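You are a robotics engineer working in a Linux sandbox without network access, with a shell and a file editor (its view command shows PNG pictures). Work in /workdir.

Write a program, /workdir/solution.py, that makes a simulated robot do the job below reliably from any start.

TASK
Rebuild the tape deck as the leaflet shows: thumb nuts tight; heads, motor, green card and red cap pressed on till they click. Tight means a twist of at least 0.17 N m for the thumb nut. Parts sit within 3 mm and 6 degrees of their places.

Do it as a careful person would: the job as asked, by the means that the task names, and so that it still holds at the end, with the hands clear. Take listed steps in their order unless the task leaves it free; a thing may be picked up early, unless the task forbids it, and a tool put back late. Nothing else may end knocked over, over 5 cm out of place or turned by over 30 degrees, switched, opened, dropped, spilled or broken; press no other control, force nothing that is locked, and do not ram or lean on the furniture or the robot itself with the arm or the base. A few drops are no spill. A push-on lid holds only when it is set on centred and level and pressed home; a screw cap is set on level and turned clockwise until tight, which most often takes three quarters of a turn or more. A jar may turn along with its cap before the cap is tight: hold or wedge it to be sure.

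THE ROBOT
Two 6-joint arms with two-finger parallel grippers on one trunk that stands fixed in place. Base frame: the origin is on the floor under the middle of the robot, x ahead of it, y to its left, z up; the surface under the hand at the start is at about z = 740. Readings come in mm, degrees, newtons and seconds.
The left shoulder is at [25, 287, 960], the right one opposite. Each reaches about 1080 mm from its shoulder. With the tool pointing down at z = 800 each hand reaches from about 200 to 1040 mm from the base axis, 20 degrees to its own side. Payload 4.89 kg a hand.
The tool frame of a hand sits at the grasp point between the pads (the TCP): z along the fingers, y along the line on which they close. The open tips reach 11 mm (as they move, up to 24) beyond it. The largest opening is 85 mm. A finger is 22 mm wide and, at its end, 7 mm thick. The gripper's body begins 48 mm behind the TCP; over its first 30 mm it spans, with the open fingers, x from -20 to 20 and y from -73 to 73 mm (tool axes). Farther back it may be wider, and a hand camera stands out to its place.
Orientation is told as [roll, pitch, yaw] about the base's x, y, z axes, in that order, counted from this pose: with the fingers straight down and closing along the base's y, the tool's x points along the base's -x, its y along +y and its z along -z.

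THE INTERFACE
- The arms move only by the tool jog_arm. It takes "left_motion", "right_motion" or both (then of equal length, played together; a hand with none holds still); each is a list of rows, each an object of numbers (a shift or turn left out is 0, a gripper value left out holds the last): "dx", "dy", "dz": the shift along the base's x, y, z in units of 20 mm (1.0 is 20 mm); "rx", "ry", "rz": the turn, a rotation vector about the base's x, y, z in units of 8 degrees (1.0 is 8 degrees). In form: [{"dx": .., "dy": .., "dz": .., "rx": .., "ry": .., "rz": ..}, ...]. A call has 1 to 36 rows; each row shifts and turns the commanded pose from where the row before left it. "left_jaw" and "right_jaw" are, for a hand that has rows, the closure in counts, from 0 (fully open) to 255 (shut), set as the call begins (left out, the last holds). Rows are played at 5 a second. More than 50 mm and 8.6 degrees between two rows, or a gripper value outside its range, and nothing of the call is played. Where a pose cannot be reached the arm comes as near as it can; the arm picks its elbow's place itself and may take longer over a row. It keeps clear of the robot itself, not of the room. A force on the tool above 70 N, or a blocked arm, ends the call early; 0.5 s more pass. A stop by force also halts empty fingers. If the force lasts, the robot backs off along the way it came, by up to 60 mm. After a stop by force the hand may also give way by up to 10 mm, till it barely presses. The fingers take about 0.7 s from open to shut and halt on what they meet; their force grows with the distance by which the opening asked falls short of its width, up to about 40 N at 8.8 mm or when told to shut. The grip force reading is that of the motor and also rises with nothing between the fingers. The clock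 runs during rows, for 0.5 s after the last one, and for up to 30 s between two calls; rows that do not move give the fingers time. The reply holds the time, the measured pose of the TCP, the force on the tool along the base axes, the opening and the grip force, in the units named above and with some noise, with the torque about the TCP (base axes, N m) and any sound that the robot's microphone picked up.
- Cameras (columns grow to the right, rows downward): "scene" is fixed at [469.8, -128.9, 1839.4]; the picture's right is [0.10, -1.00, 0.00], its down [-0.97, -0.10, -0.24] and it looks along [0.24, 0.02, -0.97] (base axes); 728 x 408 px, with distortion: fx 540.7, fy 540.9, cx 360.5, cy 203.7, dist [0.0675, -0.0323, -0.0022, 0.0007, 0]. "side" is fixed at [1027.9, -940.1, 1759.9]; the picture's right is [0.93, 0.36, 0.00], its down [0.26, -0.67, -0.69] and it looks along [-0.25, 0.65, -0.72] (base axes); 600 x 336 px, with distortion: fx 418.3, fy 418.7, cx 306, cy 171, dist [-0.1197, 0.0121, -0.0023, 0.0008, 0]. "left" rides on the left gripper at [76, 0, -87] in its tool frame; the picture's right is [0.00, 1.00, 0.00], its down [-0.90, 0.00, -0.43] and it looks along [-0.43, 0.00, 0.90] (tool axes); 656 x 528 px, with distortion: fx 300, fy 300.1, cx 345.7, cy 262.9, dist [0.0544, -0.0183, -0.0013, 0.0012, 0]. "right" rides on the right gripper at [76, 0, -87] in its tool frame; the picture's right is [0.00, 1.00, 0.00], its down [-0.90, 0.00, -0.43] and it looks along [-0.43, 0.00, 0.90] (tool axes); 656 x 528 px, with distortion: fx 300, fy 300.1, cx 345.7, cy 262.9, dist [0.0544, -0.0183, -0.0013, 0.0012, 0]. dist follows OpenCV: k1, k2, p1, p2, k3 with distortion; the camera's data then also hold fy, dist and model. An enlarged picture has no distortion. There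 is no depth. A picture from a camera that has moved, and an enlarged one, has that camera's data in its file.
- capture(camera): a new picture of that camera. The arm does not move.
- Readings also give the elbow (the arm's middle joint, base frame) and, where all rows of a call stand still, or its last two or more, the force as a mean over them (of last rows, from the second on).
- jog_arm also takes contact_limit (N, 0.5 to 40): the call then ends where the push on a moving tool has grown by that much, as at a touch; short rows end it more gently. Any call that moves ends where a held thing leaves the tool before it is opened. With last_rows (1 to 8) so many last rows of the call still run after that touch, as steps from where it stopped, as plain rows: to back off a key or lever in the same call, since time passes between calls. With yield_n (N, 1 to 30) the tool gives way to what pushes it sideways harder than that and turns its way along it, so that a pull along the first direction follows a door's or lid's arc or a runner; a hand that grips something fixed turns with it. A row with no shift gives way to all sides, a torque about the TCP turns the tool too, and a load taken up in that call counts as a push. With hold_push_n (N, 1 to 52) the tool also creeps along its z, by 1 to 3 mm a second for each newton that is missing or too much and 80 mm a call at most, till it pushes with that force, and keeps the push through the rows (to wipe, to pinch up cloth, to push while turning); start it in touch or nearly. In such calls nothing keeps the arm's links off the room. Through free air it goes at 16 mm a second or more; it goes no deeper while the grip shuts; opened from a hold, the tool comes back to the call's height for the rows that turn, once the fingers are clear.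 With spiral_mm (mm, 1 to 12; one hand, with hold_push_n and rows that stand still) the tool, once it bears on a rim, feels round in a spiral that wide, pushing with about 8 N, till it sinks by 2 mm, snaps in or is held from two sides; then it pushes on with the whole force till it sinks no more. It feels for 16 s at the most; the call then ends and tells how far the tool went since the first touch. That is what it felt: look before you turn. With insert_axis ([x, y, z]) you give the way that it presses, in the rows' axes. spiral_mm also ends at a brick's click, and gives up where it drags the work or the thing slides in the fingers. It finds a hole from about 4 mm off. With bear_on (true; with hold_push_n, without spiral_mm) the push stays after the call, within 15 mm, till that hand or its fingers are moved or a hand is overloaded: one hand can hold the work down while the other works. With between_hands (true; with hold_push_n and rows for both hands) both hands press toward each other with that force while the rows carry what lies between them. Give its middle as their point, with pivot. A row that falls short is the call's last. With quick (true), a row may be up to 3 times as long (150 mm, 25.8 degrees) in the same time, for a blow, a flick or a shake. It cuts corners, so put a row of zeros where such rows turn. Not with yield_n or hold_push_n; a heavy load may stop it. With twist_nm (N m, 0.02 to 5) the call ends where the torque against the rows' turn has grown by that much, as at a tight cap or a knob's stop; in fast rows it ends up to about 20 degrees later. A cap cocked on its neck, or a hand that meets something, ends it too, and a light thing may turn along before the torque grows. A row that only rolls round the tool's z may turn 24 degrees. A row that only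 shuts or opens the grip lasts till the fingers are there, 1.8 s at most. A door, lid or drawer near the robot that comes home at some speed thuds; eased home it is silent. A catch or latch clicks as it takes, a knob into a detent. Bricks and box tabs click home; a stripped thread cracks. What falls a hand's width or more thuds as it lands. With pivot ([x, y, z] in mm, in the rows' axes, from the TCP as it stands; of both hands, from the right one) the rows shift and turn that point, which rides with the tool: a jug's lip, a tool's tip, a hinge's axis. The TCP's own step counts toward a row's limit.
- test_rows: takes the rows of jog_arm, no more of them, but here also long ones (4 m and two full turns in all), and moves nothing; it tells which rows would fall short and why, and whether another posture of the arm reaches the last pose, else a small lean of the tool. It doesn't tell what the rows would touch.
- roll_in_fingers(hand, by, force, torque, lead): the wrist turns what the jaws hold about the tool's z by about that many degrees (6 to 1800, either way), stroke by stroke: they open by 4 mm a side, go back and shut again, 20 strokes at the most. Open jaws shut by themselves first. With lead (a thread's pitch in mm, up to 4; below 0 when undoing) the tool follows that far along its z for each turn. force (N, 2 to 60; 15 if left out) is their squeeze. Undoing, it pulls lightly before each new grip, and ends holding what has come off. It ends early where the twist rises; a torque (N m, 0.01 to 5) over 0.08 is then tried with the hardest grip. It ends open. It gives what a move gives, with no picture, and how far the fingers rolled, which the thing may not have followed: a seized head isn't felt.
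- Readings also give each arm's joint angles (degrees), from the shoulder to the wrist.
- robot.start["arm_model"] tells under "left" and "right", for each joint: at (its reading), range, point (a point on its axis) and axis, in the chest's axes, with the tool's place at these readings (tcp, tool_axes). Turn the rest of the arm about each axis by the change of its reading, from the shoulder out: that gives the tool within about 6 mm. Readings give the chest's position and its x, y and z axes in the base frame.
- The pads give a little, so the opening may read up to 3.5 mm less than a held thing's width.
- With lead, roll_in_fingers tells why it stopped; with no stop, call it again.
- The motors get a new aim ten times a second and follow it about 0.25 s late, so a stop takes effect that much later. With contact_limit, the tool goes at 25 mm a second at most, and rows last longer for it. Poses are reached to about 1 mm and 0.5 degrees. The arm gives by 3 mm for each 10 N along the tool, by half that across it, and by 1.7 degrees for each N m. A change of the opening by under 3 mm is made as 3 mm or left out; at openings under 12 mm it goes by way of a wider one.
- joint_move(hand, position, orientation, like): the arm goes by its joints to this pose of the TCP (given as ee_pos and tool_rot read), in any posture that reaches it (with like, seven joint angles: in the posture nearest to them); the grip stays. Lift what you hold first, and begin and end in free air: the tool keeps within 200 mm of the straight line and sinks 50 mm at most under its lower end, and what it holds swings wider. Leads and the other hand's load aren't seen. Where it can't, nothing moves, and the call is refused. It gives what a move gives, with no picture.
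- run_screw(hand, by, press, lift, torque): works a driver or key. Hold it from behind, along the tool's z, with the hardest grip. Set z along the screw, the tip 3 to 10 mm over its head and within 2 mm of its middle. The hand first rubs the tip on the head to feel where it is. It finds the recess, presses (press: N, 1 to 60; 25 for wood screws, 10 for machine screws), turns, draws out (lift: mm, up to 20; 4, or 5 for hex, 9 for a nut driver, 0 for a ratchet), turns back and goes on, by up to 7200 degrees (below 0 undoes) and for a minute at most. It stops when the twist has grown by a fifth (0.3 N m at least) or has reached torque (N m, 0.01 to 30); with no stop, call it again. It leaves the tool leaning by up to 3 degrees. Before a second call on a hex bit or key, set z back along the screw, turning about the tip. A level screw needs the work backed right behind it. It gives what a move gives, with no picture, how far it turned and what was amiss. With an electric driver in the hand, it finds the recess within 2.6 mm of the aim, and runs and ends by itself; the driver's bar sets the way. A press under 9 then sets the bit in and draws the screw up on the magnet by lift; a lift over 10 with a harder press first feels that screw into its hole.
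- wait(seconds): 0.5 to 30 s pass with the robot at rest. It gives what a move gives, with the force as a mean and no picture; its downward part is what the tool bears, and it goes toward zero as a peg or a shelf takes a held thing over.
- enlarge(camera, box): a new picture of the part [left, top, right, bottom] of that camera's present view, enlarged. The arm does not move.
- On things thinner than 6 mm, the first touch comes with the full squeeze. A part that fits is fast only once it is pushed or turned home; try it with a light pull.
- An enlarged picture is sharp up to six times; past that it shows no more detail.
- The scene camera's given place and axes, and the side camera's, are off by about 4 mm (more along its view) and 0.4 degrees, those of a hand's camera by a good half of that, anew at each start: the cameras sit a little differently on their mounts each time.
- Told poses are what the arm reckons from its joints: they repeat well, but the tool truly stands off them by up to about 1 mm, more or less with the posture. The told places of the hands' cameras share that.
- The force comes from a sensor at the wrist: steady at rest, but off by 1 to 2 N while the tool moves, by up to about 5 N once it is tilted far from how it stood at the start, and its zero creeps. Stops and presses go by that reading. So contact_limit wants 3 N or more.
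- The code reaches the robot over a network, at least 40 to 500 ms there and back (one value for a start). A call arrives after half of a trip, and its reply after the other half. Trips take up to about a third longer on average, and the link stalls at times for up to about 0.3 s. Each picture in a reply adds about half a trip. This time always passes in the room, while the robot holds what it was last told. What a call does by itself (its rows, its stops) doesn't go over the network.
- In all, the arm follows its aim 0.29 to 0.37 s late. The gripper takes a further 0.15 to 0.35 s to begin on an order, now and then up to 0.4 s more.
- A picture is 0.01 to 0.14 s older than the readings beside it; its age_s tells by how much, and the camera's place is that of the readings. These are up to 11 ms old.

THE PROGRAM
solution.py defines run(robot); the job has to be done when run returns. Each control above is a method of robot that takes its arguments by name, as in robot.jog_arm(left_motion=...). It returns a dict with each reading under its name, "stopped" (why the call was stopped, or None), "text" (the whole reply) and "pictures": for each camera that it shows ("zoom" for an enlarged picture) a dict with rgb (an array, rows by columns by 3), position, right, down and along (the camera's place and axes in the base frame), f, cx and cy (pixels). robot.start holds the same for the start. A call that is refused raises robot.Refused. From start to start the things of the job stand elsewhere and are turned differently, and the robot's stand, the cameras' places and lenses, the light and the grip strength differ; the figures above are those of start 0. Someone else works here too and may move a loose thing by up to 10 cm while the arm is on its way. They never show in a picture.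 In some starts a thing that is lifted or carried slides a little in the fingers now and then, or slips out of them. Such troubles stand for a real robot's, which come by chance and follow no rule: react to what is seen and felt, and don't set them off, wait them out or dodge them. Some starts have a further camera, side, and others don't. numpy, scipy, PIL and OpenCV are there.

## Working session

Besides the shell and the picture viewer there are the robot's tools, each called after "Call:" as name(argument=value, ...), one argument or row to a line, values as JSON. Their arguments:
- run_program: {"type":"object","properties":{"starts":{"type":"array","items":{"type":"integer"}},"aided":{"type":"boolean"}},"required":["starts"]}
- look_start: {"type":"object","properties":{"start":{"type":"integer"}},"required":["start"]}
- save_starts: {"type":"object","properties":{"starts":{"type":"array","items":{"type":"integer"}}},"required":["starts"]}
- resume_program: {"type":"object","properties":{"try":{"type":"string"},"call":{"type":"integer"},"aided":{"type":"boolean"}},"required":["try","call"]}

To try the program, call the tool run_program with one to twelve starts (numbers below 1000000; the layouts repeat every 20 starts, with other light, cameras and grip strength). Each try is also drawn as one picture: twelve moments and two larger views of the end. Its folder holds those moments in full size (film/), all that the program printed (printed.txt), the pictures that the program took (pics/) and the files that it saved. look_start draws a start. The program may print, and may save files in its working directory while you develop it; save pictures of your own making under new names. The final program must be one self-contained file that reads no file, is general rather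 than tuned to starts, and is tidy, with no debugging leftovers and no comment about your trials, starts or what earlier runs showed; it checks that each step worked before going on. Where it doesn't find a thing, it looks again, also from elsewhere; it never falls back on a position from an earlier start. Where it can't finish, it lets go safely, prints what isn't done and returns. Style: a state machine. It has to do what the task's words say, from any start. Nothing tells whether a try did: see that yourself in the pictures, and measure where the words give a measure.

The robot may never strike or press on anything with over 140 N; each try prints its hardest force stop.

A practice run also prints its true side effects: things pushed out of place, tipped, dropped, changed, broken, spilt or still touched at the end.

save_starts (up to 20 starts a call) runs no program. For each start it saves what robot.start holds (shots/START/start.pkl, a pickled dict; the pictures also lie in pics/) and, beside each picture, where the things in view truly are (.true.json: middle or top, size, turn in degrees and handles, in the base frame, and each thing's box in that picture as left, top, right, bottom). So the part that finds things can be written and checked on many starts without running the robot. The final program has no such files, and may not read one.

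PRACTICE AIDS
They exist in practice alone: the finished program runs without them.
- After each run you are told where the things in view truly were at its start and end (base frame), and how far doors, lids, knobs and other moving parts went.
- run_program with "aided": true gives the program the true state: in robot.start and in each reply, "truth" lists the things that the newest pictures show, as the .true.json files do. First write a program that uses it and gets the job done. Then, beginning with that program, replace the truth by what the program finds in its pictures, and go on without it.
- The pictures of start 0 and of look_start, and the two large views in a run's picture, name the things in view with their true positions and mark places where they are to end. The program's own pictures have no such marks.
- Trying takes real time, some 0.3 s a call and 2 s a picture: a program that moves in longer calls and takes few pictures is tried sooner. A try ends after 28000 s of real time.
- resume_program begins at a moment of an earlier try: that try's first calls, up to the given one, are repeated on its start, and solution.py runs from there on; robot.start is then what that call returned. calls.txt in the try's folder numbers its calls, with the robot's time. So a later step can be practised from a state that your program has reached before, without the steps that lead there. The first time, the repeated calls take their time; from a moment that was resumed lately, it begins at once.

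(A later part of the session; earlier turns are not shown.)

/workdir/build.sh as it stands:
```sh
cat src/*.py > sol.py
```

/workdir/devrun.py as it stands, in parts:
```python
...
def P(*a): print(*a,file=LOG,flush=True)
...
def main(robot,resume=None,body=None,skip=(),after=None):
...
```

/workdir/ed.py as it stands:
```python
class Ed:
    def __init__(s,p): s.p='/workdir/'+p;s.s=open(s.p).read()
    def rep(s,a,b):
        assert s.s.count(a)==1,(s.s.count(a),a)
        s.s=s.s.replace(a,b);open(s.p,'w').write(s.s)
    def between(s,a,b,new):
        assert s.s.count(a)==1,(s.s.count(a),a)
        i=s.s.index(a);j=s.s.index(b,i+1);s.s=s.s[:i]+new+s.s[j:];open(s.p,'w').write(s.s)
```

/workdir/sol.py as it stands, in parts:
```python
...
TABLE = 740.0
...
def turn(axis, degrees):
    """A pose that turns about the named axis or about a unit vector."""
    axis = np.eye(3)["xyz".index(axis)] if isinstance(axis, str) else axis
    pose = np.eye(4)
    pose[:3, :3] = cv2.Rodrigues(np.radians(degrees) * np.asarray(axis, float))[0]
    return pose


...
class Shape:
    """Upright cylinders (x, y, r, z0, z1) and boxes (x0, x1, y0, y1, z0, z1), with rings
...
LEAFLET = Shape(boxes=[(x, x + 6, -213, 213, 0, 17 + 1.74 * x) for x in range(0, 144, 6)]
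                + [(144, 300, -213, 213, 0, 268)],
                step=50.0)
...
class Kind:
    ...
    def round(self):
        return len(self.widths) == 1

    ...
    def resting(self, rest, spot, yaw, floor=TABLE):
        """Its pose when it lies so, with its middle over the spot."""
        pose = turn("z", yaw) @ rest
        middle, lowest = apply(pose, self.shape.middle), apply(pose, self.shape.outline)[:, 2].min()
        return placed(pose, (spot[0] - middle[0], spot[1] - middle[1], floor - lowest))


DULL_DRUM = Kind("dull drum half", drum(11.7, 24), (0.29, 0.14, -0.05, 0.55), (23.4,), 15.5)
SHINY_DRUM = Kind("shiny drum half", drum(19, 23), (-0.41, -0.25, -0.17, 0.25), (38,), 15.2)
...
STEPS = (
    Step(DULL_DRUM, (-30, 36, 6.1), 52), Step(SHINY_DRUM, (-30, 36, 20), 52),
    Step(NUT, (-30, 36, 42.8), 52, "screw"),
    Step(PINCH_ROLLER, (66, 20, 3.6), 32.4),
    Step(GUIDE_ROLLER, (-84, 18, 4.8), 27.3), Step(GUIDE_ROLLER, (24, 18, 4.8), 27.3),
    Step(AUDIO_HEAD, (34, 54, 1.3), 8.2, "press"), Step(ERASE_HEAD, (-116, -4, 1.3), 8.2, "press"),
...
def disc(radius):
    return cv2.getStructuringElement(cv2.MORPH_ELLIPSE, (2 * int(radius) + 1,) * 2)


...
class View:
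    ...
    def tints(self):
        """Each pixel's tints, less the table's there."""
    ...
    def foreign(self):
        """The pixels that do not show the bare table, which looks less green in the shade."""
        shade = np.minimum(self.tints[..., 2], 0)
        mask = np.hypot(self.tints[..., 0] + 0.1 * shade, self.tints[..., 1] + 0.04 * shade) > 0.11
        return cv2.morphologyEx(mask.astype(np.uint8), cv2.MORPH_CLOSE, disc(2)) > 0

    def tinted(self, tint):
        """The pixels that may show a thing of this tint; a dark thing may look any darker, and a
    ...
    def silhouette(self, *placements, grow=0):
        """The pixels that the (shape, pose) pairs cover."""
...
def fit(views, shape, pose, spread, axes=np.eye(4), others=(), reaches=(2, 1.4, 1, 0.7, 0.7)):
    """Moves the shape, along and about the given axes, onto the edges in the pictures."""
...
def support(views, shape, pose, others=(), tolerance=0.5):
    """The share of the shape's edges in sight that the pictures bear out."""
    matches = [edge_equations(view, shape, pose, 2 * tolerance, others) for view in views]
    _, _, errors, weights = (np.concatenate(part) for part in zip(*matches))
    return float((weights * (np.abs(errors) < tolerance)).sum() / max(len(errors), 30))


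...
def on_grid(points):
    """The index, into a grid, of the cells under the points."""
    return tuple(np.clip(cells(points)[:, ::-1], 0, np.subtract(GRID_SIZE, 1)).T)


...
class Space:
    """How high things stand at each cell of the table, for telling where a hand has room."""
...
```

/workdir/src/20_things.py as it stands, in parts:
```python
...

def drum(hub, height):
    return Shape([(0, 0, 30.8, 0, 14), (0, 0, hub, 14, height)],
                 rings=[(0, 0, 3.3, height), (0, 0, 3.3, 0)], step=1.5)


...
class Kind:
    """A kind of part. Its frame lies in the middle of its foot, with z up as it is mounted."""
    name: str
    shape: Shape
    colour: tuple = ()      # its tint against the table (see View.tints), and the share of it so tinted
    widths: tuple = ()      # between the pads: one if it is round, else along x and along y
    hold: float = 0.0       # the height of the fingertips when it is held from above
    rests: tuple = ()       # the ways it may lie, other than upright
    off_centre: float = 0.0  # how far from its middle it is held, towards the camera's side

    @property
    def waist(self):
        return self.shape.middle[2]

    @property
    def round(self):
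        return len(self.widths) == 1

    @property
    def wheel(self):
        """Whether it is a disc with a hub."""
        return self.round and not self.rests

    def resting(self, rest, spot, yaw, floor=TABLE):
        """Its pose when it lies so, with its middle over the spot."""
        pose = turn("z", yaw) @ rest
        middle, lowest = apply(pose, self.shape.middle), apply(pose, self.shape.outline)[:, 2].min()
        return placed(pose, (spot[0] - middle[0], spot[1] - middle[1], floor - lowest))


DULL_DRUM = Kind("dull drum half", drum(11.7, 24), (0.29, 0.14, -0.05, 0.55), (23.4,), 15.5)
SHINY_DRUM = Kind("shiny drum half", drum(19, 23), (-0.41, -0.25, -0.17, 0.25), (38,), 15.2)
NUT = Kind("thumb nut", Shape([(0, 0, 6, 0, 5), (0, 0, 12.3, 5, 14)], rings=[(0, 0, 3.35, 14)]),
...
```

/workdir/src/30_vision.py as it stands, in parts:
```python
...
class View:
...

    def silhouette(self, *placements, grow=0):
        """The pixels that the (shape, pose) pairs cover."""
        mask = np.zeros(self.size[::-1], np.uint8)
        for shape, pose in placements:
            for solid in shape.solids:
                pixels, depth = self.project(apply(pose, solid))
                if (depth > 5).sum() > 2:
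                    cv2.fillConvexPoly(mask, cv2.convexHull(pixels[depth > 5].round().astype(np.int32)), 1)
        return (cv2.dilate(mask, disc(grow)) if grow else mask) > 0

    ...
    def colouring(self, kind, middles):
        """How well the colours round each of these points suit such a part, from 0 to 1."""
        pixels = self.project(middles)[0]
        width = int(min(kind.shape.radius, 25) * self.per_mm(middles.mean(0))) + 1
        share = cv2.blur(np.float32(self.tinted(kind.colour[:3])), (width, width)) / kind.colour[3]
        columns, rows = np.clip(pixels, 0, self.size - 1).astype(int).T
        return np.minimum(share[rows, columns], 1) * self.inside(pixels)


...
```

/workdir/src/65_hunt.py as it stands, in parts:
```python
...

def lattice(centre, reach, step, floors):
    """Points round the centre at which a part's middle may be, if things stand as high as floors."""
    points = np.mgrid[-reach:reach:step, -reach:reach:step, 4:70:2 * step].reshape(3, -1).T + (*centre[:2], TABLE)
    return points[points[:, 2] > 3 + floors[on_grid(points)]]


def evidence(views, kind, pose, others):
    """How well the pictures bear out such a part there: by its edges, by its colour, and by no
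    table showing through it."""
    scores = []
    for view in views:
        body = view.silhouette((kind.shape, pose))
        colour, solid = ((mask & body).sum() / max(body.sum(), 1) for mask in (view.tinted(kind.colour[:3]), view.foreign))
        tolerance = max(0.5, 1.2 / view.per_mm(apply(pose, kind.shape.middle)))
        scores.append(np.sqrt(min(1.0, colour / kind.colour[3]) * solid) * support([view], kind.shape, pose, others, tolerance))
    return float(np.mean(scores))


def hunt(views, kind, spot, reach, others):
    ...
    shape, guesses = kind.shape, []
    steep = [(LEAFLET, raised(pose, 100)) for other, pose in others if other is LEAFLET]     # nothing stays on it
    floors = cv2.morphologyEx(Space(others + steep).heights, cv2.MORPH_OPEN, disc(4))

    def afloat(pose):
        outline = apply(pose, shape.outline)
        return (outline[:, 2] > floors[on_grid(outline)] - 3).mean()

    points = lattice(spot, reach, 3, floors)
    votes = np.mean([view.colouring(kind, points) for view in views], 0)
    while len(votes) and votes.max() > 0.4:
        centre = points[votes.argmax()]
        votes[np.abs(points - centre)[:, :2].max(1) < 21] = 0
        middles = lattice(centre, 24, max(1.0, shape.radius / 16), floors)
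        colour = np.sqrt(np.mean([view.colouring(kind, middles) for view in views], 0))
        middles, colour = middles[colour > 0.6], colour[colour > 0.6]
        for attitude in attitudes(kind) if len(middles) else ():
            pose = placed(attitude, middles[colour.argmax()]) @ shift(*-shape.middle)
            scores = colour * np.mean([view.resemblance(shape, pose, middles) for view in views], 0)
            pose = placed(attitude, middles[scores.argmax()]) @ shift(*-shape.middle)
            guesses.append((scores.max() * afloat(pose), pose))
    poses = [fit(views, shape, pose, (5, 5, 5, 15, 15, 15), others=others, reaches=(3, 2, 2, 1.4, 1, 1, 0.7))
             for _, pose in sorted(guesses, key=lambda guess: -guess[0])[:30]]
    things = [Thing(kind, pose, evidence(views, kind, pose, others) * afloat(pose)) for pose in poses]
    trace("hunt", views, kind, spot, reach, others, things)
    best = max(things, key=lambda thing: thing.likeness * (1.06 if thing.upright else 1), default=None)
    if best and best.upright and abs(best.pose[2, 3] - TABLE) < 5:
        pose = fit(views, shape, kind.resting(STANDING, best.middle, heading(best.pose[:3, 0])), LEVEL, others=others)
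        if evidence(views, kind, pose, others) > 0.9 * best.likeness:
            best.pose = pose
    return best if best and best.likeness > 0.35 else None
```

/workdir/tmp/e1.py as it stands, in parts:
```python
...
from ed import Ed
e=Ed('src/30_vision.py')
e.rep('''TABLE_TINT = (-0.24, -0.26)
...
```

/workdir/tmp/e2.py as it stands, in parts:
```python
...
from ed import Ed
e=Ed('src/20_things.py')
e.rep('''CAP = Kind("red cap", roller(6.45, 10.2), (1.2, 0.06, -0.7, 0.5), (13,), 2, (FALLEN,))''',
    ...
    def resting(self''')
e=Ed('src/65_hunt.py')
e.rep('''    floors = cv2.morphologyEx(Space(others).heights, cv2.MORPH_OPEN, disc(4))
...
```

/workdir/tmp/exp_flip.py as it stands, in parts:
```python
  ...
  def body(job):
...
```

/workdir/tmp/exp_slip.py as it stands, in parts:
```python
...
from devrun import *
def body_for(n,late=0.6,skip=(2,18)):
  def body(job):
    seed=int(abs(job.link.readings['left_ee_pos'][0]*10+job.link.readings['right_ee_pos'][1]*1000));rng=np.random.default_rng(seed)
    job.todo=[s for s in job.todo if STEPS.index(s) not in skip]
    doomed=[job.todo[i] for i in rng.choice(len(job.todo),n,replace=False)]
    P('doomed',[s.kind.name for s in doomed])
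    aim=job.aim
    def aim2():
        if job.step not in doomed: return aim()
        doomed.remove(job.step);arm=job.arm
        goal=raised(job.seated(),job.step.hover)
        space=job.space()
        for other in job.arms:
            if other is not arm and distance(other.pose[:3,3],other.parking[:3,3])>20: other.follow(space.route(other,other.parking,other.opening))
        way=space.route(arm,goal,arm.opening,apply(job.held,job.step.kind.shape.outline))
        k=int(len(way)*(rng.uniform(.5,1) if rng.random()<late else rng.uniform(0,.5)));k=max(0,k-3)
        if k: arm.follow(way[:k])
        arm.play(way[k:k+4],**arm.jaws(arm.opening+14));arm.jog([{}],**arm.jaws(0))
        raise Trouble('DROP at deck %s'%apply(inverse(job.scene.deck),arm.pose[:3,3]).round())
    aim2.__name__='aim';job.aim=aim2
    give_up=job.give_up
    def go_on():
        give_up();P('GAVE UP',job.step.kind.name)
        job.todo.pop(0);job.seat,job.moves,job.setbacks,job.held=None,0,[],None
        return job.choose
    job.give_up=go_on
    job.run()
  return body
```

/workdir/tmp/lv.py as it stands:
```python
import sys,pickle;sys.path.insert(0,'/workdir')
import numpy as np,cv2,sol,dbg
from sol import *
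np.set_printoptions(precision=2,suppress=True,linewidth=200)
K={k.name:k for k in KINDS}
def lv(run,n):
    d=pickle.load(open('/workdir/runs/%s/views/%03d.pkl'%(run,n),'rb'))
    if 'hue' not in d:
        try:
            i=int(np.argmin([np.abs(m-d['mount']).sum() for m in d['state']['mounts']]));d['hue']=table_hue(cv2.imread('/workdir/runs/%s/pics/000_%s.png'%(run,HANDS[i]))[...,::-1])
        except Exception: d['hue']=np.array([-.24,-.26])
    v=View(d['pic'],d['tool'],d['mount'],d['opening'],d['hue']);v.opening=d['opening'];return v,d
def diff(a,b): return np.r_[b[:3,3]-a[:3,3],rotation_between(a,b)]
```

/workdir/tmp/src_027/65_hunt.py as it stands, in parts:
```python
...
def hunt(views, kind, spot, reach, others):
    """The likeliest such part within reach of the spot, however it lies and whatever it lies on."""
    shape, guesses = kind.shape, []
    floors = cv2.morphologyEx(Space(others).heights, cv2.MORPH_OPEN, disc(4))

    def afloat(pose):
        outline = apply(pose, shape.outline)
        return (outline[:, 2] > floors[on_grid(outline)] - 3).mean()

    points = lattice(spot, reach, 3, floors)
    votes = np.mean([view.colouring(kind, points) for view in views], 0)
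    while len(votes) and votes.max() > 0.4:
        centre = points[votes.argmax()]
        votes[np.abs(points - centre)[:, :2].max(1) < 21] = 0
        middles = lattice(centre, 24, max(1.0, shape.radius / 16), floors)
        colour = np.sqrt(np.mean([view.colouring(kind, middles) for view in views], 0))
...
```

View /workdir/tmp/o.png

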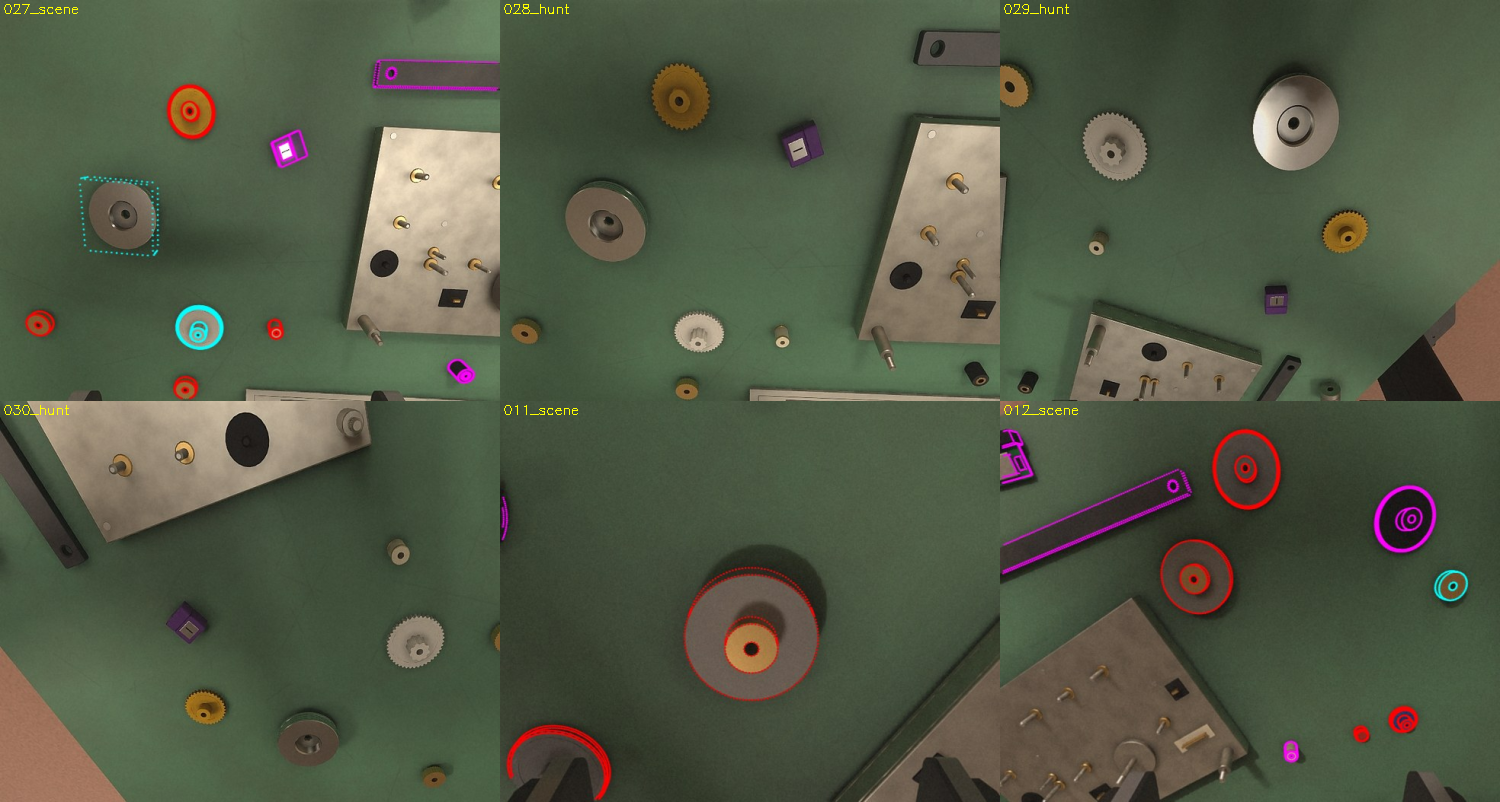

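```bash
cd /workdir && cat > tmp/t1.py <<'EOF'
import sys;sys.path.insert(0,'/workdir/tmp')
from lv import *
vs=[lv('030_start69',n)[0] for n in (28,29,30)]
pose=SHINY_DRUM.resting(turn('x',180),(739,-472),0)
pose=fit(vs,SHINY_DRUM.shape,pose,(5,5,5,15,15,15));print(pose[:3,3],pose[:3,2])
for r in (11.5,12,12.5,13,13.5):
    sh=Shape([(0,0,30.8,0,14),(0,0,19,14,23)],rings=[(0,0,r,0)],step=1.5);print(r,[round(support([v],sh,pose),2) for v in vs])
print([round(support([v],SHINY_DRUM.shape,pose),2) for v in vs])
for v in vs:
    m=v.silhouette((SHINY_DRUM.shape,pose));t=v.tints[m&v.foreign];print(np.percentile(t,[15,50,85],axis=0).T.ravel(),v.foreign[m].mean(),[round(v.tinted(c)[m].mean(),2) for c in (DULL_DRUM.colour[:3],(.29,.14,.1),(.29,.14,.3))])
EOF
python3 tmp/t1.py
```

```text
[ 738.49 -472.18  762.4 ] [ 0.01  0.01 -1.  ]
11.5 [0.72, 0.72, 0.55]
12 [0.84, 0.85, 0.5]
12.5 [0.78, 0.9, 0.51]
13 [0.73, 0.77, 0.52]
13.5 [0.77, 0.89, 0.57]
[0.8, 0.83, 0.55]
[ 0.29  0.33  0.34  0.06  0.08  0.09 -0.03  0.11  0.14] 0.8908065051443744 [np.float64(0.84), np.float64(0.82), np.float64(0.76)]
[ 0.22  0.25  0.28  0.1   0.16  0.18 -0.06  0.34  0.89] 0.9656754460492778 [np.float64(0.36), np.float64(0.61), np.float64(0.61)]
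[ 0.28  0.35  0.36  0.07  0.09  0.1  -0.26 -0.22 -0.15] 0.8285293498842836 [np.float64(0.75), np.float64(0.59), np.float64(0.03)]
```

```bash
cd /workdir && cat > tmp/e3.py <<'EOF'
import sys;sys.path.insert(0,'/workdir')
from ed import Ed
e=Ed('src/20_things.py')
e.rep('''def drum(hub, height):
    return Shape([(0, 0, 30.8, 0, 14), (0, 0, hub, 14, height)],
                 rings=[(0, 0, 3.3, height), (0, 0, 3.3, 0)], step=1.5)''','''def drum(hub, height, socket):
    return Shape([(0, 0, 30.8, 0, 14), (0, 0, hub, 14, height)],
                 rings=[(0, 0, 3.3, height), (0, 0, socket, 0)], step=1.5)''')
e.rep('''drum(11.7, 24), (0.29, 0.14, -0.05, 0.55), (23.4,), 15.5)''','''drum(11.7, 24, 3.3), (0.29, 0.14, -0.05, 0.55), (23.4,), 15.5)''')
e.rep('''drum(19, 23), (-0.41, -0.25, -0.17, 0.25), (38,), 15.2)''','''drum(19, 23, 12.3), (-0.41, -0.25, -0.17, 0.25), (38,), 15.2,
                  underside=DULL_DRUM.colour)''')
e.rep('''towards the camera's side
''','''towards the camera's side
    underside: tuple = ()   # its colour from below, if that is another
''')
e=Ed('src/30_vision.py')
e.rep('''    def silhouette(self''','''    def coloured_like(self, kind):
        """A picture whose mean over such a part, whichever way up it lies, is about 1."""
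        return sum(np.float32(self.tinted(colour[:3])) / colour[3] for colour in (kind.colour, kind.underside) if colour)

    def silhouette(self''')
e.rep("cv2.blur(np.float32(self.tinted(kind.colour[:3])), (width, width)) / kind.colour[3]","cv2.blur(self.coloured_like(kind), (width, width))")
e=Ed('src/65_hunt.py')
e.rep("((mask & body).sum() / max(body.sum(), 1) for mask in (view.tinted(kind.colour[:3]), view.foreign))","(mask[body].sum() / max(body.sum(), 1) for mask in (view.coloured_like(kind), view.foreign))")
e.rep("min(1.0, colour / kind.colour[3])","min(1.0, colour)")
EOF
python3 tmp/e3.py && sh build.sh && (nohup python3 tmp/t_hunt.py 030_start69:28,32,36,40 028_start63 028_start62 > tmp/h1.txt 2>&1 &) ; (nohup python3 tmp/t_hunt.py 028_start65 028_start64 028_start66 028_start67 > tmp/h2.txt 2>&1 &); sleep 560; cat tmp/h1.txt tmp/h2.txt | cut -c1-150
```

```text
69 28 shiny drum half 13s [ 739. -472.  751.] [ 0.01  0.01 -1.  ] 0.75 | [ 739. -471.  754.] [ 0.14  0.28 -0.95] 0.45
69 32 shiny drum half 10s [ 739. -472.  751.] [ 0.01 -0.01 -1.  ] 0.66 | [ 739. -472.  761.] [-0.    0.01  1.  ] 0.43
69 36 shiny drum half 12s [ 739. -472.  751.] [-0. -0. -1.] 0.72 | [ 738. -472.  761.] [-0.01  0.01  1.  ] 0.46
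69 40 shiny drum half 82s [ 779. -105.  812.] [-0.8  -0.03 -0.6 ] 0.34 | [ 781. -102.  810.] [-0.8  -0.03 -0.6 ] 0.30
63 58 guide roller 3s [821. 275. 747.] [-0.26 -0.97  0.01] 0.94 | [821. 275. 747.] [ 0.26  0.97 -0.01] 0.94
63 63 guide roller 3s [897. 326. 747.] [ 0.5   0.87 -0.05] 0.94 | [897. 326. 747.] [-0.5  -0.87  0.05] 0.94
63 68 guide roller 3s [901. 325. 750.] [ 0. -0.  1.] 0.97 | [902. 328. 751.] [-0.14 -0.3   0.94] 0.49
63 85 audio head 0s 
63 89 audio head 0s 
63 93 audio head 0s 
63 97 audio head 10s [ 801. -260.  750.] [-0.76  0.65 -0.01] 0.68 | [ 801. -260.  750.] [ 0.76 -0.65  0.01] 0.56
63 100 audio head 9s [ 801. -260.  750.] [-0.75  0.66 -0.  ] 0.67 | [ 802. -260.  750.] [ 0.75 -0.66  0.02] 0.50
63 105 audio head 11s [ 775. -125.  752.] [-0.  0.  1.] 0.76 | [ 775. -126.  752.] [ 0.01 -0.01 -1.  ] 0.58
63 153 motor 5s [603. -74. 752.] [0.8 0.6 0. ] 0.65 | [597. -78. 752.] [-0.8  -0.6  -0.03] 0.45
63 157 motor 9s [ 817. -346.  752.] [ 0.76  0.65 -0.01] 0.25 | [ 817. -346.  752.] [ 0.88  0.3  -0.36] 0.25
63 161 motor 170s [971. 171. 800.] [-0.74  0.17 -0.65] 0.46 | [859. 184. 787.] [ 1.   -0.02  0.09] 0.40
63 164 motor 5s [984. 159. 804.] [-0.03 -1.   -0.02] 0.37 | [985. 157. 807.] [ 0.3  -0.14 -0.95] 0.37
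63 168 motor 27s [844. 184. 803.] [ 0.03  0.24 -0.97] 0.36 | [842. 182. 808.] [ 0.99  0.02 -0.1 ] 0.36
63 171 motor 4s [996. 282. 808.] [-0.52  0.01 -0.85] 0.29 | [992. 268. 807.] [-0.32  0.17  0.93] 0.29
63 177 black reel table 10s [705. 439. 751.] [-0. -0.  1.] 0.55 | [706. 439. 739.] [ 0.26  0.11 -0.96] 0.30
63 192 idler gear 9s [ 856. -247.  748.] [-0.  0.  1.] 0.60 | [ 855. -246.  739.] [-0.06  0.15 -0.99] 0.38
63 207 white reel table 10s [ 806. -346.  750.] [-0.  0.  1.] 0.40 | [ 804. -348.  751.] [-0.24 -0.15  0.96] 0.21
63 210 white reel table 9s [ 806. -346.  751.] [0. 0. 1.] 0.26 | [ 807. -348.  755.] [-0.    0.03  1.  ] 0.24
63 214 white reel table 31s [986. 268. 806.] [ 0.91 -0.01  0.41] 0.45 | [992. 216. 788.] [ 0.83 -0.05  0.55] 0.42
63 217 white reel table 6s [990. 189. 810.] [ 0.91 -0.24  0.34] 0.33 | [979. 195. 807.] [-0.75 -0.3  -0.59] 0.28
63 221 white reel table 32s [986. 152. 811.] [ 0.9  -0.24  0.36] 0.39 | [987. 142. 801.] [ 0.93 -0.17  0.32] 0.37
63 224 white reel table 7s [994. 277. 802.] [ 0.92 -0.21  0.34] 0.32 | [996. 281. 809.] [1.   0.   0.04] 0.31
63 230 small gear 5s [791. 125. 771.] [0.02 0.01 1.  ] 0.61 | [792. 126. 760.] [ 0.17  0.04 -0.98] 0.47
63 233 small gear 5s [791. 125. 772.] [-0.01 -0.01  1.  ] 0.66 | [790. 126. 770.] [-0.33  0.17  0.93] 0.43
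63 238 small gear 6s [ 776. -125.  748.] [-0.  0.  1.] 0.63 | [ 777. -125.  746.] [ 0.24 -0.21  0.95] 0.41
63 253 large cam gear 10s [652. 179. 749.] [-0.  0.  1.] 0.59 | [653. 178. 740.] [ 0.   -0.12 -0.99] 0.39
63 257 large cam gear 0s 
65 41 guide roller 4s [ 653. -327.  746.] [0.97 0.25 0.  ] 0.88 | [ 653. -327.  746.] [-0.97 -0.25 -0.  ] 0.88
65 45 guide roller 3s [ 654. -325.  747.] [-0.97 -0.25  0.05] 0.87 | [ 654. -325.  747.] [0.97 0.25 0.02] 0.84
65 50 guide roller 3s [ 725. -325.  750.] [-0. -0.  1.] 0.92 | [ 724. -330.  752.] [0.07 0.55 0.83] 0.41
65 61 guide roller 3s [821.  98. 750.] [-0.  0.  1.] 0.96 | [826. 101. 752.] [-0.44 -0.27  0.86] 0.40
65 73 audio head 0s 
65 77 audio head 0s 
65 81 audio head 0s 
65 85 audio head 0s 
65 89 audio head 0s 
65 98 audio head 9s [ 694. -386.  748.] [ 0.59  0.81 -0.  ] 0.73 | [ 694. -387.  748.] [-0.57 -0.81 -0.16] 0.43
65 103 audio head 17s [ 725. -350.  752.] [-0. -0.  1.] 0.76 | [ 725. -350.  752.] [ 0.   -0.01 -1.  ] 0.54
65 120 erase head 9s [ 726. -102.  776.] [-0.02  0.01  1.  ] 0.73 | [ 726. -102.  776.] [ 0.02 -0.01 -1.  ] 0.60
65 123 erase head 10s [ 726. -101.  776.] [ 0. -0.  1.] 0.84 | [ 726. -101.  776.] [ 0.01  0.   -1.  ] 0.65
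65 128 erase head 10s [ 750. -325.  752.] [-0. -0.  1.] 0.81 | [ 751. -325.  752.] [ 0.01  0.   -1.  ] 0.64
65 175 black reel table 9s [818. 319. 750.] [ 0. -0.  1.] 0.58 | [818. 319. 734.] [ 0.05 -0.03 -1.  ] 0.50
65 178 black reel table 11s [818. 319. 750.] [ 0. -0.  1.] 0.49 | [818. 319. 747.] [-0.15  0.05  0.99] 0.30
65 201 white reel table 53s [ 863. -415.  750.] [-0.02 -0.01 -1.  ] 0.62 | [ 864. -414.  766.] [0.03 0.   1.  ] 0.46
65 204 white reel table 12s [ 863. -414.  751.] [ 0.  0. -1.] 0.56 | [ 863. -414.  767.] [ 0. -0.  1.] 0.44
65 208 white reel table 12s [ 863. -414.  750.] [-0.  0. -1.] 0.56 | [ 864. -414.  767.] [ 0. -0.  1.] 0.44
65 212 white reel table 12s [ 863. -414.  751.] [ 0.   -0.01 -1.  ] 0.55 | [ 863. -414.  767.] [-0.  0.  1.] 0.44
65 216 white reel table 12s [ 863. -414.  751.] [-0. -0. -1.] 0.56 | [ 864. -414.  767.] [0. 0. 1.] 0.44
65 231 large cam gear 12s [700. 199. 748.] [-0.  0.  1.] 0.57 | [700. 198. 741.] [-0.06 -0.22 -0.97] 0.32
64 15 dull drum half 7s [848. 177. 752.] [-0. -0.  1.] 0.78 | [848. 177. 742.] [ 0.    0.01 -1.  ] 0.59
64 19 dull drum half 7s [775. 162. 752.] [-0. -0.  1.] 0.79 | [775. 162. 742.] [ 0.01  0.01 -1.  ] 0.58
64 24 dull drum half 7s [806. 219. 752.] [-0. -0.  1.] 0.74 | [806. 219. 742.] [ 0.    0.01 -1.  ] 0.54
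64 77 audio head 11s [ 750. -251.  748.] [-0.86 -0.51 -0.01] 0.81 | [ 750. -251.  747.] [0.86 0.51 0.  ] 0.55
64 82 audio head 13s [ 776. -250.  752.] [-0.  0.  1.] 0.82 | [ 776. -250.  752.] [ 0. -0. -1.] 0.60
64 99 erase head 11s [722. 132. 747.] [-0.87  0.49  0.01] 0.88 | [722. 132. 747.] [ 0.87 -0.49 -0.01] 0.70
64 104 erase head 11s [750. 176. 752.] [0. 0. 1.] 0.83 | [750. 176. 753.] [ 0. -0. -1.] 0.64
64 118 red cap 4s [719.  24. 768.] [-0.17 -0.11  0.98] 0.69 | [719.  24. 768.] [ 0.16  0.04 -0.99] 0.56
64 121 red cap 4s [719.  24. 770.] [-0.02 -0.03  1.  ] 0.94 | [719.  24. 768.] [ 0.01  0.01 -1.  ] 0.66
64 126 red cap 4s [723. 153. 746.] [-0.86  0.51 -0.02] 0.89 | [723. 153. 747.] [ 0.86 -0.51  0.03] 0.65
64 131 red cap 4s [722. 151. 745.] [-0.03  0.01 -1.  ] 0.89 | [722. 151. 746.] [-0.02 -0.    1.  ] 0.77
64 144 red cap 4s [723. 151. 745.] [ 0.02  0.01 -1.  ] 0.94 | [723. 151. 745.] [-0.01 -0.01  1.  ] 0.78
64 175 motor 42s [ 705. -383.  756.] [-0.  0.  1.] 0.57 | [ 705. -383.  756.] [ 0.04  0.02 -1.  ] 0.35
64 178 motor 4s [ 704. -383.  756.] [0. 0. 1.] 0.58 | [ 704. -383.  758.] [-0.02  0.01 -1.  ] 0.37
64 213 white reel table 10s [ 851. -250.  751.] [-0. -0.  1.] 0.56 | [ 851. -248.  738.] [-0.03  0.18 -0.98] 0.30
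64 227 small gear 0s 
64 231 small gear 0s 
64 235 small gear 0s 
64 239 small gear 0s 
64 243 small gear 0s 
64 246 small gear 8s [665. 287. 748.] [-0.  0.  1.] 0.64 | [664. 286. 747.] [-0.2  -0.25  0.95] 0.42
64 260 large cam gear 10s [821. 436. 749.] [-0. -0.  1.] 0.56 | [821. 436. 738.] [ 0.02 -0.01 -1.  ] 0.45
66 23 shiny drum half 7s [ 802. -222.  755.] [-0.06 -0.09  0.99] 0.81 | [ 802. -222.  760.] [ 0.27 -0.49  0.83] 0.27
66 28 shiny drum half 7s [ 825. -300.  751.] [-0.  0.  1.] 0.78 | [ 828. -302.  755.] [-0.23 -0.24  0.94] 0.25
66 51 guide roller 3s [669. 157. 747.] [0.12 0.99 0.05] 0.87 | [669. 157. 747.] [-0.12 -0.99 -0.05] 0.87
66 56 guide roller 4s [668. 161. 750.] [-0.  0.  1.] 0.87 | [668. 166. 753.] [-0.   -0.56  0.83] 0.41
66 61 guide roller 3s [775. 200. 750.] [-0. -0.  1.] 0.90 | [778. 203. 753.] [-0.39 -0.35  0.85] 0.46
66 72 guide roller 3s [ 673. -282.  750.] [0. 0. 1.] 0.89 | [ 671. -286.  752.] [0.25 0.51 0.82] 0.43
66 77 guide roller 3s [ 670. -282.  750.] [ 0. -0.  1.] 0.89 | [ 670. -287.  752.] [0.02 0.57 0.82] 0.41
66 82 guide roller 5s [ 666. -187.  747.] [ 0.6  -0.8   0.05] 0.89 | [ 666. -187.  747.] [-0.6   0.8  -0.05] 0.89
66 87 guide roller 3s [ 726. -225.  750.] [-0. -0.  1.] 0.89 | [ 723. -221.  752.] [ 0.32 -0.46  0.83] 0.46
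66 107 audio head 17s [ 823. -234.  752.] [-0. -0.  1.] 0.72 | [ 824. -234.  752.] [ 0.01  0.   -1.  ] 0.58
66 133 red cap 3s [635. -13. 768.] [-0.06  0.02  1.  ] 0.83 | [635. -13. 768.] [ 0.03 -0.   -1.  ] 0.67
66 136 red cap 3s [635. -13. 769.] [-0.  0.  1.] 0.95 | [635. -13. 767.] [-0.02  0.01 -1.  ] 0.61
66 141 red cap 3s [524.  28. 747.] [-0.52  0.86 -0.02] 0.91 | [524.  27. 747.] [ 0.47 -0.84 -0.28] 0.65
66 146 red cap 3s [524.  26. 745.] [-0.02  0.02 -1.  ] 0.91 | [524.  26. 745.] [0.04 0.01 1.  ] 0.76
66 159 red cap 3s [522.  24. 745.] [-0.    0.02 -1.  ] 0.89 | [522.  24. 746.] [0.   0.04 1.  ] 0.76
66 178 green card 19s [710. 299. 756.] [ 0.81 -0.49 -0.32] 0.33 | [703. 303. 765.] [0.5  0.82 0.29] 0.32
66 182 green card 0s 
66 186 green card 0s 
66 190 green card 33s [740.  26. 808.] [-0.2  -0.12  0.97] 0.23 | [742.  29. 808.] [ 0.18 -0.07 -0.98] 0.22
66 194 green card 6s [726.  36. 808.] [ 0.35  0.65 -0.68] 0.19 | [727.  35. 805.] [-0.56 -0.83  0.07] 0.19
66 198 green card 0s 
66 201 green card 36s [710. 315. 745.] [ 0.88 -0.46 -0.07] 0.72 | [709. 313. 751.] [ 0.89 -0.45  0.08] 0.36
66 206 green card 17s [725. 225. 755.] [0. 0. 1.] 0.67 | [724. 229. 757.] [0.09 0.32 0.94] 0.29
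```

```bash
cd /workdir; pkill -f t_hunt.py; tail -n +31 tmp/h1.txt | cut -c1-150; grep "^67" tmp/h2.txt | cut -c1-150; cat > tmp/t1.py <<'EOF'
import sys;sys.path.insert(0,'/workdir/tmp')
from lv import *
ims=[]
for n in (157,158,159,210,211,212):
    v,d=lv('028_start63',n);print(n,v.hue,v.foreign.mean())
    im=np.ascontiguousarray(v.rgb[...,::-1]);k=K[d['kind']]
    m=np.dstack([v.foreign*255,v.tinted(k.colour[:3])*255,0*v.foreign]).astype(np.uint8)
    ims.append(np.vstack([cv2.resize(im,(260,210)),cv2.resize(m,(260,210))]))
print(d['state']['leaflet'][:3,3],d['state']['deck'][:3,3])
cv2.imwrite('tmp/o.png',np.hstack(ims))
EOF
python3 tmp/t1.py
```

```text
63 253 large cam gear 10s [652. 179. 749.] [-0.  0.  1.] 0.59 | [653. 178. 740.] [ 0.   -0.12 -0.99] 0.39
63 257 large cam gear 0s 
63 261 large cam gear 38s [983. -11. 788.] [ 0.91 -0.19  0.37] 0.38 | [978. 120. 800.] [-0.95  0.05 -0.32] 0.38
63 264 large cam gear 5s [991. 160. 804.] [ 0.92 -0.25  0.29] 0.27 | [993. 161. 807.] [ 0.96  0.08 -0.27] 0.22
62 14 dull drum half 6s [888. 205. 752.] [ 0. -0.  1.] 0.84 | [888. 205. 741.] [ 0.01  0.   -1.  ] 0.64
62 19 dull drum half 31s [867.  98. 756.] [ 0.46  0.02 -0.89] 0.53 | [862.  98. 764.] [-0.46 -0.02  0.89] 0.39
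62 22 dull drum half 5s [865. 100. 763.] [ 0.59  0.27 -0.76] 0.21 | [866.  98. 761.] [ 0.6   0.29 -0.74] 0.20
62 26 dull drum half 6s [867.  98. 756.] [ 0.44  0.02 -0.9 ] 0.49 | [867.  98. 760.] [ 0.57  0.32 -0.76] 0.22
62 30 dull drum half 6s [867.  98. 756.] [ 0.44  0.02 -0.9 ] 0.48 | [869.  98. 759.] [ 0.65  0.03 -0.76] 0.18
62 79 audio head 10s [ 550. -156.  747.] [-0.58  0.82 -0.  ] 0.79 | [ 550. -156.  747.] [ 0.58 -0.82  0.01] 0.62
62 82 audio head 11s [ 550. -156.  748.] [-0.57  0.82 -0.  ] 0.85 | [ 551. -156.  748.] [ 0.57 -0.8  -0.17] 0.47
62 87 audio head 8s [ 550. -169.  748.] [-0.97  0.25  0.02] 0.71 | [ 550. -170.  748.] [ 0.97 -0.25  0.01] 0.48
62 92 audio head 12s [ 525. -199.  752.] [-0.  0.  1.] 0.88 | [ 525. -199.  752.] [ 0.02 -0.   -1.  ] 0.63
62 121 red cap 0s 
62 125 red cap 0s 
62 129 red cap 0s 
62 132 red cap 4s [727. 274. 745.] [-0.22 -0.97 -0.03] 0.79 | [728. 274. 745.] [0.29 0.35 0.89] 0.64
62 137 red cap 4s [724. 150. 747.] [ 0.86  0.5  -0.01] 0.94 | [724. 150. 747.] [-0.86 -0.5  -0.03] 0.67
62 142 red cap 4s [750. 150. 745.] [-0.  0.  1.] 0.96 | [750. 150. 745.] [ 0.  0. -1.] 0.61
62 159 green card 34s [745.   6. 808.] [-0.78 -0.54  0.3 ] 0.25 | [748.   6. 809.] [-0.62 -0.74  0.27] 0.23
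62 163 green card 0s 
62 167 green card 0s 
62 171 green card 0s 
62 175 green card 29s [741. -32. 804.] [0.84 0.17 0.51] 0.21 | [744. -33. 803.] [-0.76 -0.01  0.65] 0.21
62 179 green card 34s [750.   6. 806.] [-0.15 -0.09  0.98] 0.18 | [752.   7. 807.] [-0.58 -0.55  0.6 ] 0.18
62 183 green card 0s 
67 23 shiny drum half 7s [ 629. -132.  751.] [0. 0. 1.] 0.83 | [ 629. -133.  754.] [-0.02  0.52  0.85] 0.28
67 79 erase head 0s 
67 83 erase head 0s 
67 87 erase head 0s 
67 91 erase head 0s 
67 95 erase head 0s 
67 99 erase head 0s 
67 102 erase head 19s [666. 218. 747.] [ 0.99 -0.1  -0.  ] 0.79 | [666. 218. 746.] [-0.99  0.1  -0.02] 0.62
67 107 erase head 9s [624. 249. 752.] [-0.  0.  1.] 0.80 | [624. 249. 752.] [-0.01 -0.01 -1.  ] 0.61
67 145 motor 4s [ 722. -253.  756.] [ 0. -0.  1.] 0.61 | [ 722. -253.  749.] [-0.02  0.   -1.  ] 0.35
67 168 idler gear 9s [ 783. -214.  748.] [-0. -0.  1.] 0.58 | [ 783. -214.  746.] [ 0.27 -0.22  0.94] 0.37
67 191 small gear 6s [733. 159. 748.] [ 0. -0.  1.] 0.63 | [733. 160. 747.] [-0.26  0.2   0.95] 0.40
67 205 large cam gear 10s [871. 253. 749.] [-0.  0.  1.] 0.56 | [872. 253. 739.] [ 0.1   0.01 -0.99] 0.37
157 [-0.08 -0.33] 0.12029377053732587
158 [-0.08 -0.33] 0.09204771601795714
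159 [-0.08 -0.33] 0.08260054611931318
210 [-0.08 -0.33] 0.14806254917387884
211 [-0.08 -0.33] 0.095434928495395
212 [-0.08 -0.33] 0.117693340121257
[994.17 120.87 740.  ] [800.19  85.26 764.09]
```

View /workdir/tmp/o.png

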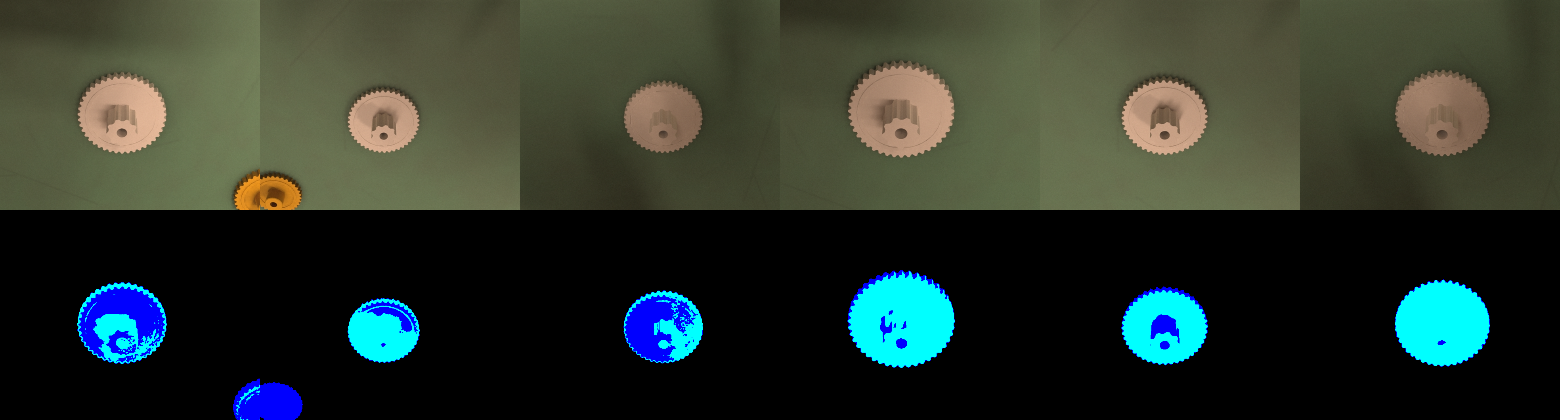

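```bash
cd /workdir && cat > tmp/e4.py <<'EOF'
import sys;sys.path.insert(0,'/workdir')
from ed import Ed
e=Ed('src/65_hunt.py')
e.between('''def lattice(''','''def evidence(''','''def lattice(centre, reach, step, floors, ceilings):
    """Points round the centre whose heights lie between those of two grids."""
    points = np.mgrid[-reach:reach:step, -reach:reach:step, 4:70:2 * step].reshape(3, -1).T + (*centre[:2], TABLE)
    at = on_grid(points)
    return points[(floors[at] + 3 < points[:, 2]) & (points[:, 2] < ceilings[at])]


''')
e.between('''    steep = ''','''    def afloat''','''    floors = cv2.morphologyEx(Space(others).heights, cv2.MORPH_OPEN, disc(4))
    props = Space([(other, pose) for other, pose in others if other is not LEAFLET]).heights
    ceilings = cv2.dilate(props, np.ones((int(2 * shape.radius),) * 2)) + min(shape.radius, 30) + 3

''')
e.rep("lattice(spot, reach, 3, floors)","lattice(spot, reach, 3, floors, ceilings)")
e.rep("shape.radius / 16), floors)","shape.radius / 16), floors, ceilings)")
e.rep("def afloat(pose):","def clear(pose):")
e.rep("scores.max() * afloat(pose)","scores.max() * clear(pose)")
e.rep("others) * afloat(pose))","others) * clear(pose))")
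EOF
python3 tmp/e4.py && sh build.sh && (timeout 550 python3 tmp/t_hunt.py 028_start63:161,164,168,171,214,221,261,264,230 030_start69:40 > tmp/h1.txt 2>&1 & timeout 550 python3 tmp/t_hunt.py 028_start62:19,22,26,159 028_start66:178,190,201 030_start68:40,43,76,79 030_start70:16,49  > tmp/h2.txt 2>&1; wait); cat tmp/h1.txt tmp/h2.txt | cut -c1-150
```

```text
63 161 motor 119s [837. 183. 794.] [0.86 0.03 0.51] 0.41 | [859. 184. 787.] [ 1.   -0.02  0.09] 0.40
63 164 motor 4s [1003.  151.  763.] [-0.69 -0.05 -0.72] 0.23 | [1004.  149.  762.] [-0.6   0.28  0.75] 0.23
63 168 motor 24s [844. 184. 803.] [ 0.03  0.24 -0.97] 0.36 | [842. 182. 808.] [ 0.99  0.02 -0.1 ] 0.36
63 171 motor 4s [1001.  275.  765.] [-0.38  0.26 -0.89] 0.12 | [1004.  273.  758.] [-0.42 -0.34 -0.84] 0.10
63 214 white reel table 30s [837. 184. 802.] [-0.95  0.3  -0.03] 0.27 | [851. 202. 803.] [ 1.   -0.03  0.03] 0.27
63 221 white reel table 29s [882. 157. 802.] [-0.98  0.   -0.17] 0.35 | [882. 176. 786.] [-1.    0.   -0.07] 0.30
63 230 small gear 5s [791. 125. 771.] [0.02 0.01 1.  ] 0.61 | [792. 126. 760.] [ 0.17  0.04 -0.98] 0.47
63 261 large cam gear 32s [992. -13. 771.] [0.94 0.06 0.33] 0.32 | [987. 139. 766.] [-0.82  0.03 -0.57] 0.31
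63 264 large cam gear 5s [998. 147. 769.] [ 0.84 -0.05  0.54] 0.26 | [1000.  143.  770.] [ 0.9  -0.05  0.42] 0.24
69 40 shiny drum half 64s [ 779. -105.  812.] [-0.8  -0.03 -0.6 ] 0.34 | [ 781. -102.  810.] [-0.8  -0.03 -0.6 ] 0.30
62 19 dull drum half 34s [867.  98. 756.] [ 0.46  0.02 -0.89] 0.68 | [862.  98. 765.] [-0.46 -0.02  0.89] 0.47
62 22 dull drum half 5s [867.  98. 756.] [ 0.44  0.03 -0.9 ] 0.62 | [862.  98. 765.] [-0.44 -0.03  0.9 ] 0.41
62 26 dull drum half 5s [867.  98. 756.] [ 0.44  0.03 -0.9 ] 0.62 | [862.  98. 765.] [-0.44 -0.04  0.9 ] 0.41
62 159 green card 36s [745.   6. 808.] [-0.78 -0.54  0.3 ] 0.25 | [748.   6. 809.] [-0.62 -0.74  0.27] 0.23
66 178 green card 19s [708. 302. 763.] [0.38 0.85 0.36] 0.33 | [715. 302. 753.] [-0.81  0.43  0.41] 0.32
66 190 green card 34s [745.  16. 806.] [-0.05 -0.42  0.91] 0.24 | [735.  35. 810.] [-0.82 -0.   -0.57] 0.22
66 201 green card 33s [710. 315. 745.] [ 0.88 -0.47 -0.06] 0.72 | [709. 312. 747.] [ 0.84 -0.54 -0.03] 0.35
68 40 black reel table 10s [623. 380. 754.] [-0.54 -0.49 -0.68] 0.38 | [624. 379. 750.] [-0.45 -0.42 -0.79] 0.34
68 43 black reel table 9s [624. 380. 754.] [-0.55 -0.48 -0.69] 0.39 | [623. 379. 750.] [-0.51 -0.36 -0.79] 0.35
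68 76 white reel table 10s [ 644. -307.  753.] [-0.33  0.61 -0.72] 0.50 | [ 650. -317.  765.] [ 0.33 -0.61  0.72] 0.38
68 79 white reel table 9s [ 644. -307.  753.] [-0.33  0.61 -0.72] 0.42 | [ 649. -317.  765.] [ 0.33 -0.61  0.72] 0.36
70 16 dull drum half 6s [618. 112. 767.] [-0.11  0.56  0.82] 0.85 | [619. 106. 759.] [ 0.11 -0.56 -0.82] 0.71
70 49 black reel table 9s [630. 197. 751.] [ 0.01 -0.   -1.  ] 0.44 | [630. 198. 767.] [-0.01  0.    1.  ] 0.35
```

```bash
cd /workdir && cat > tmp/e5.py <<'EOF'
import sys;sys.path.insert(0,'/workdir')
from ed import Ed
e=Ed('src/65_hunt.py')
e.rep("    return best if best and best.likeness > 0.35 else None","    return best if best and best.likeness > (0.35 if kind.wheel else 0.45) else None    # teeth blur a rim")
e=Ed('tmp/exp_slip.py')
e.rep("def body_for(n,late=0.6,skip=(2,18)):","def body_for(n,late=0.6,skip=(2,18),always=()):")
e.rep("    P('doomed'","    doomed=list({*doomed,*(STEPS[i] for i in always)})\n    P('doomed'")
e.rep("job.seat,job.moves,job.setbacks,job.held=None,0,[],None","job.seat,job.moves,job.setbacks,job.held,job.leads=None,0,[],None,[]")
EOF
python3 tmp/e5.py && sh build.sh && cat > solution.py <<'EOF'
import sys; sys.path[:0]=['/workdir','/workdir/tmp']
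import devrun,exp_slip,sol
sol.SETBACKS=6
def run(robot): devrun.main(robot,body=exp_slip.body_for(2,skip=(),always=(2,9,10,16,17,18)))
EOF
```

```text
(no output)
```

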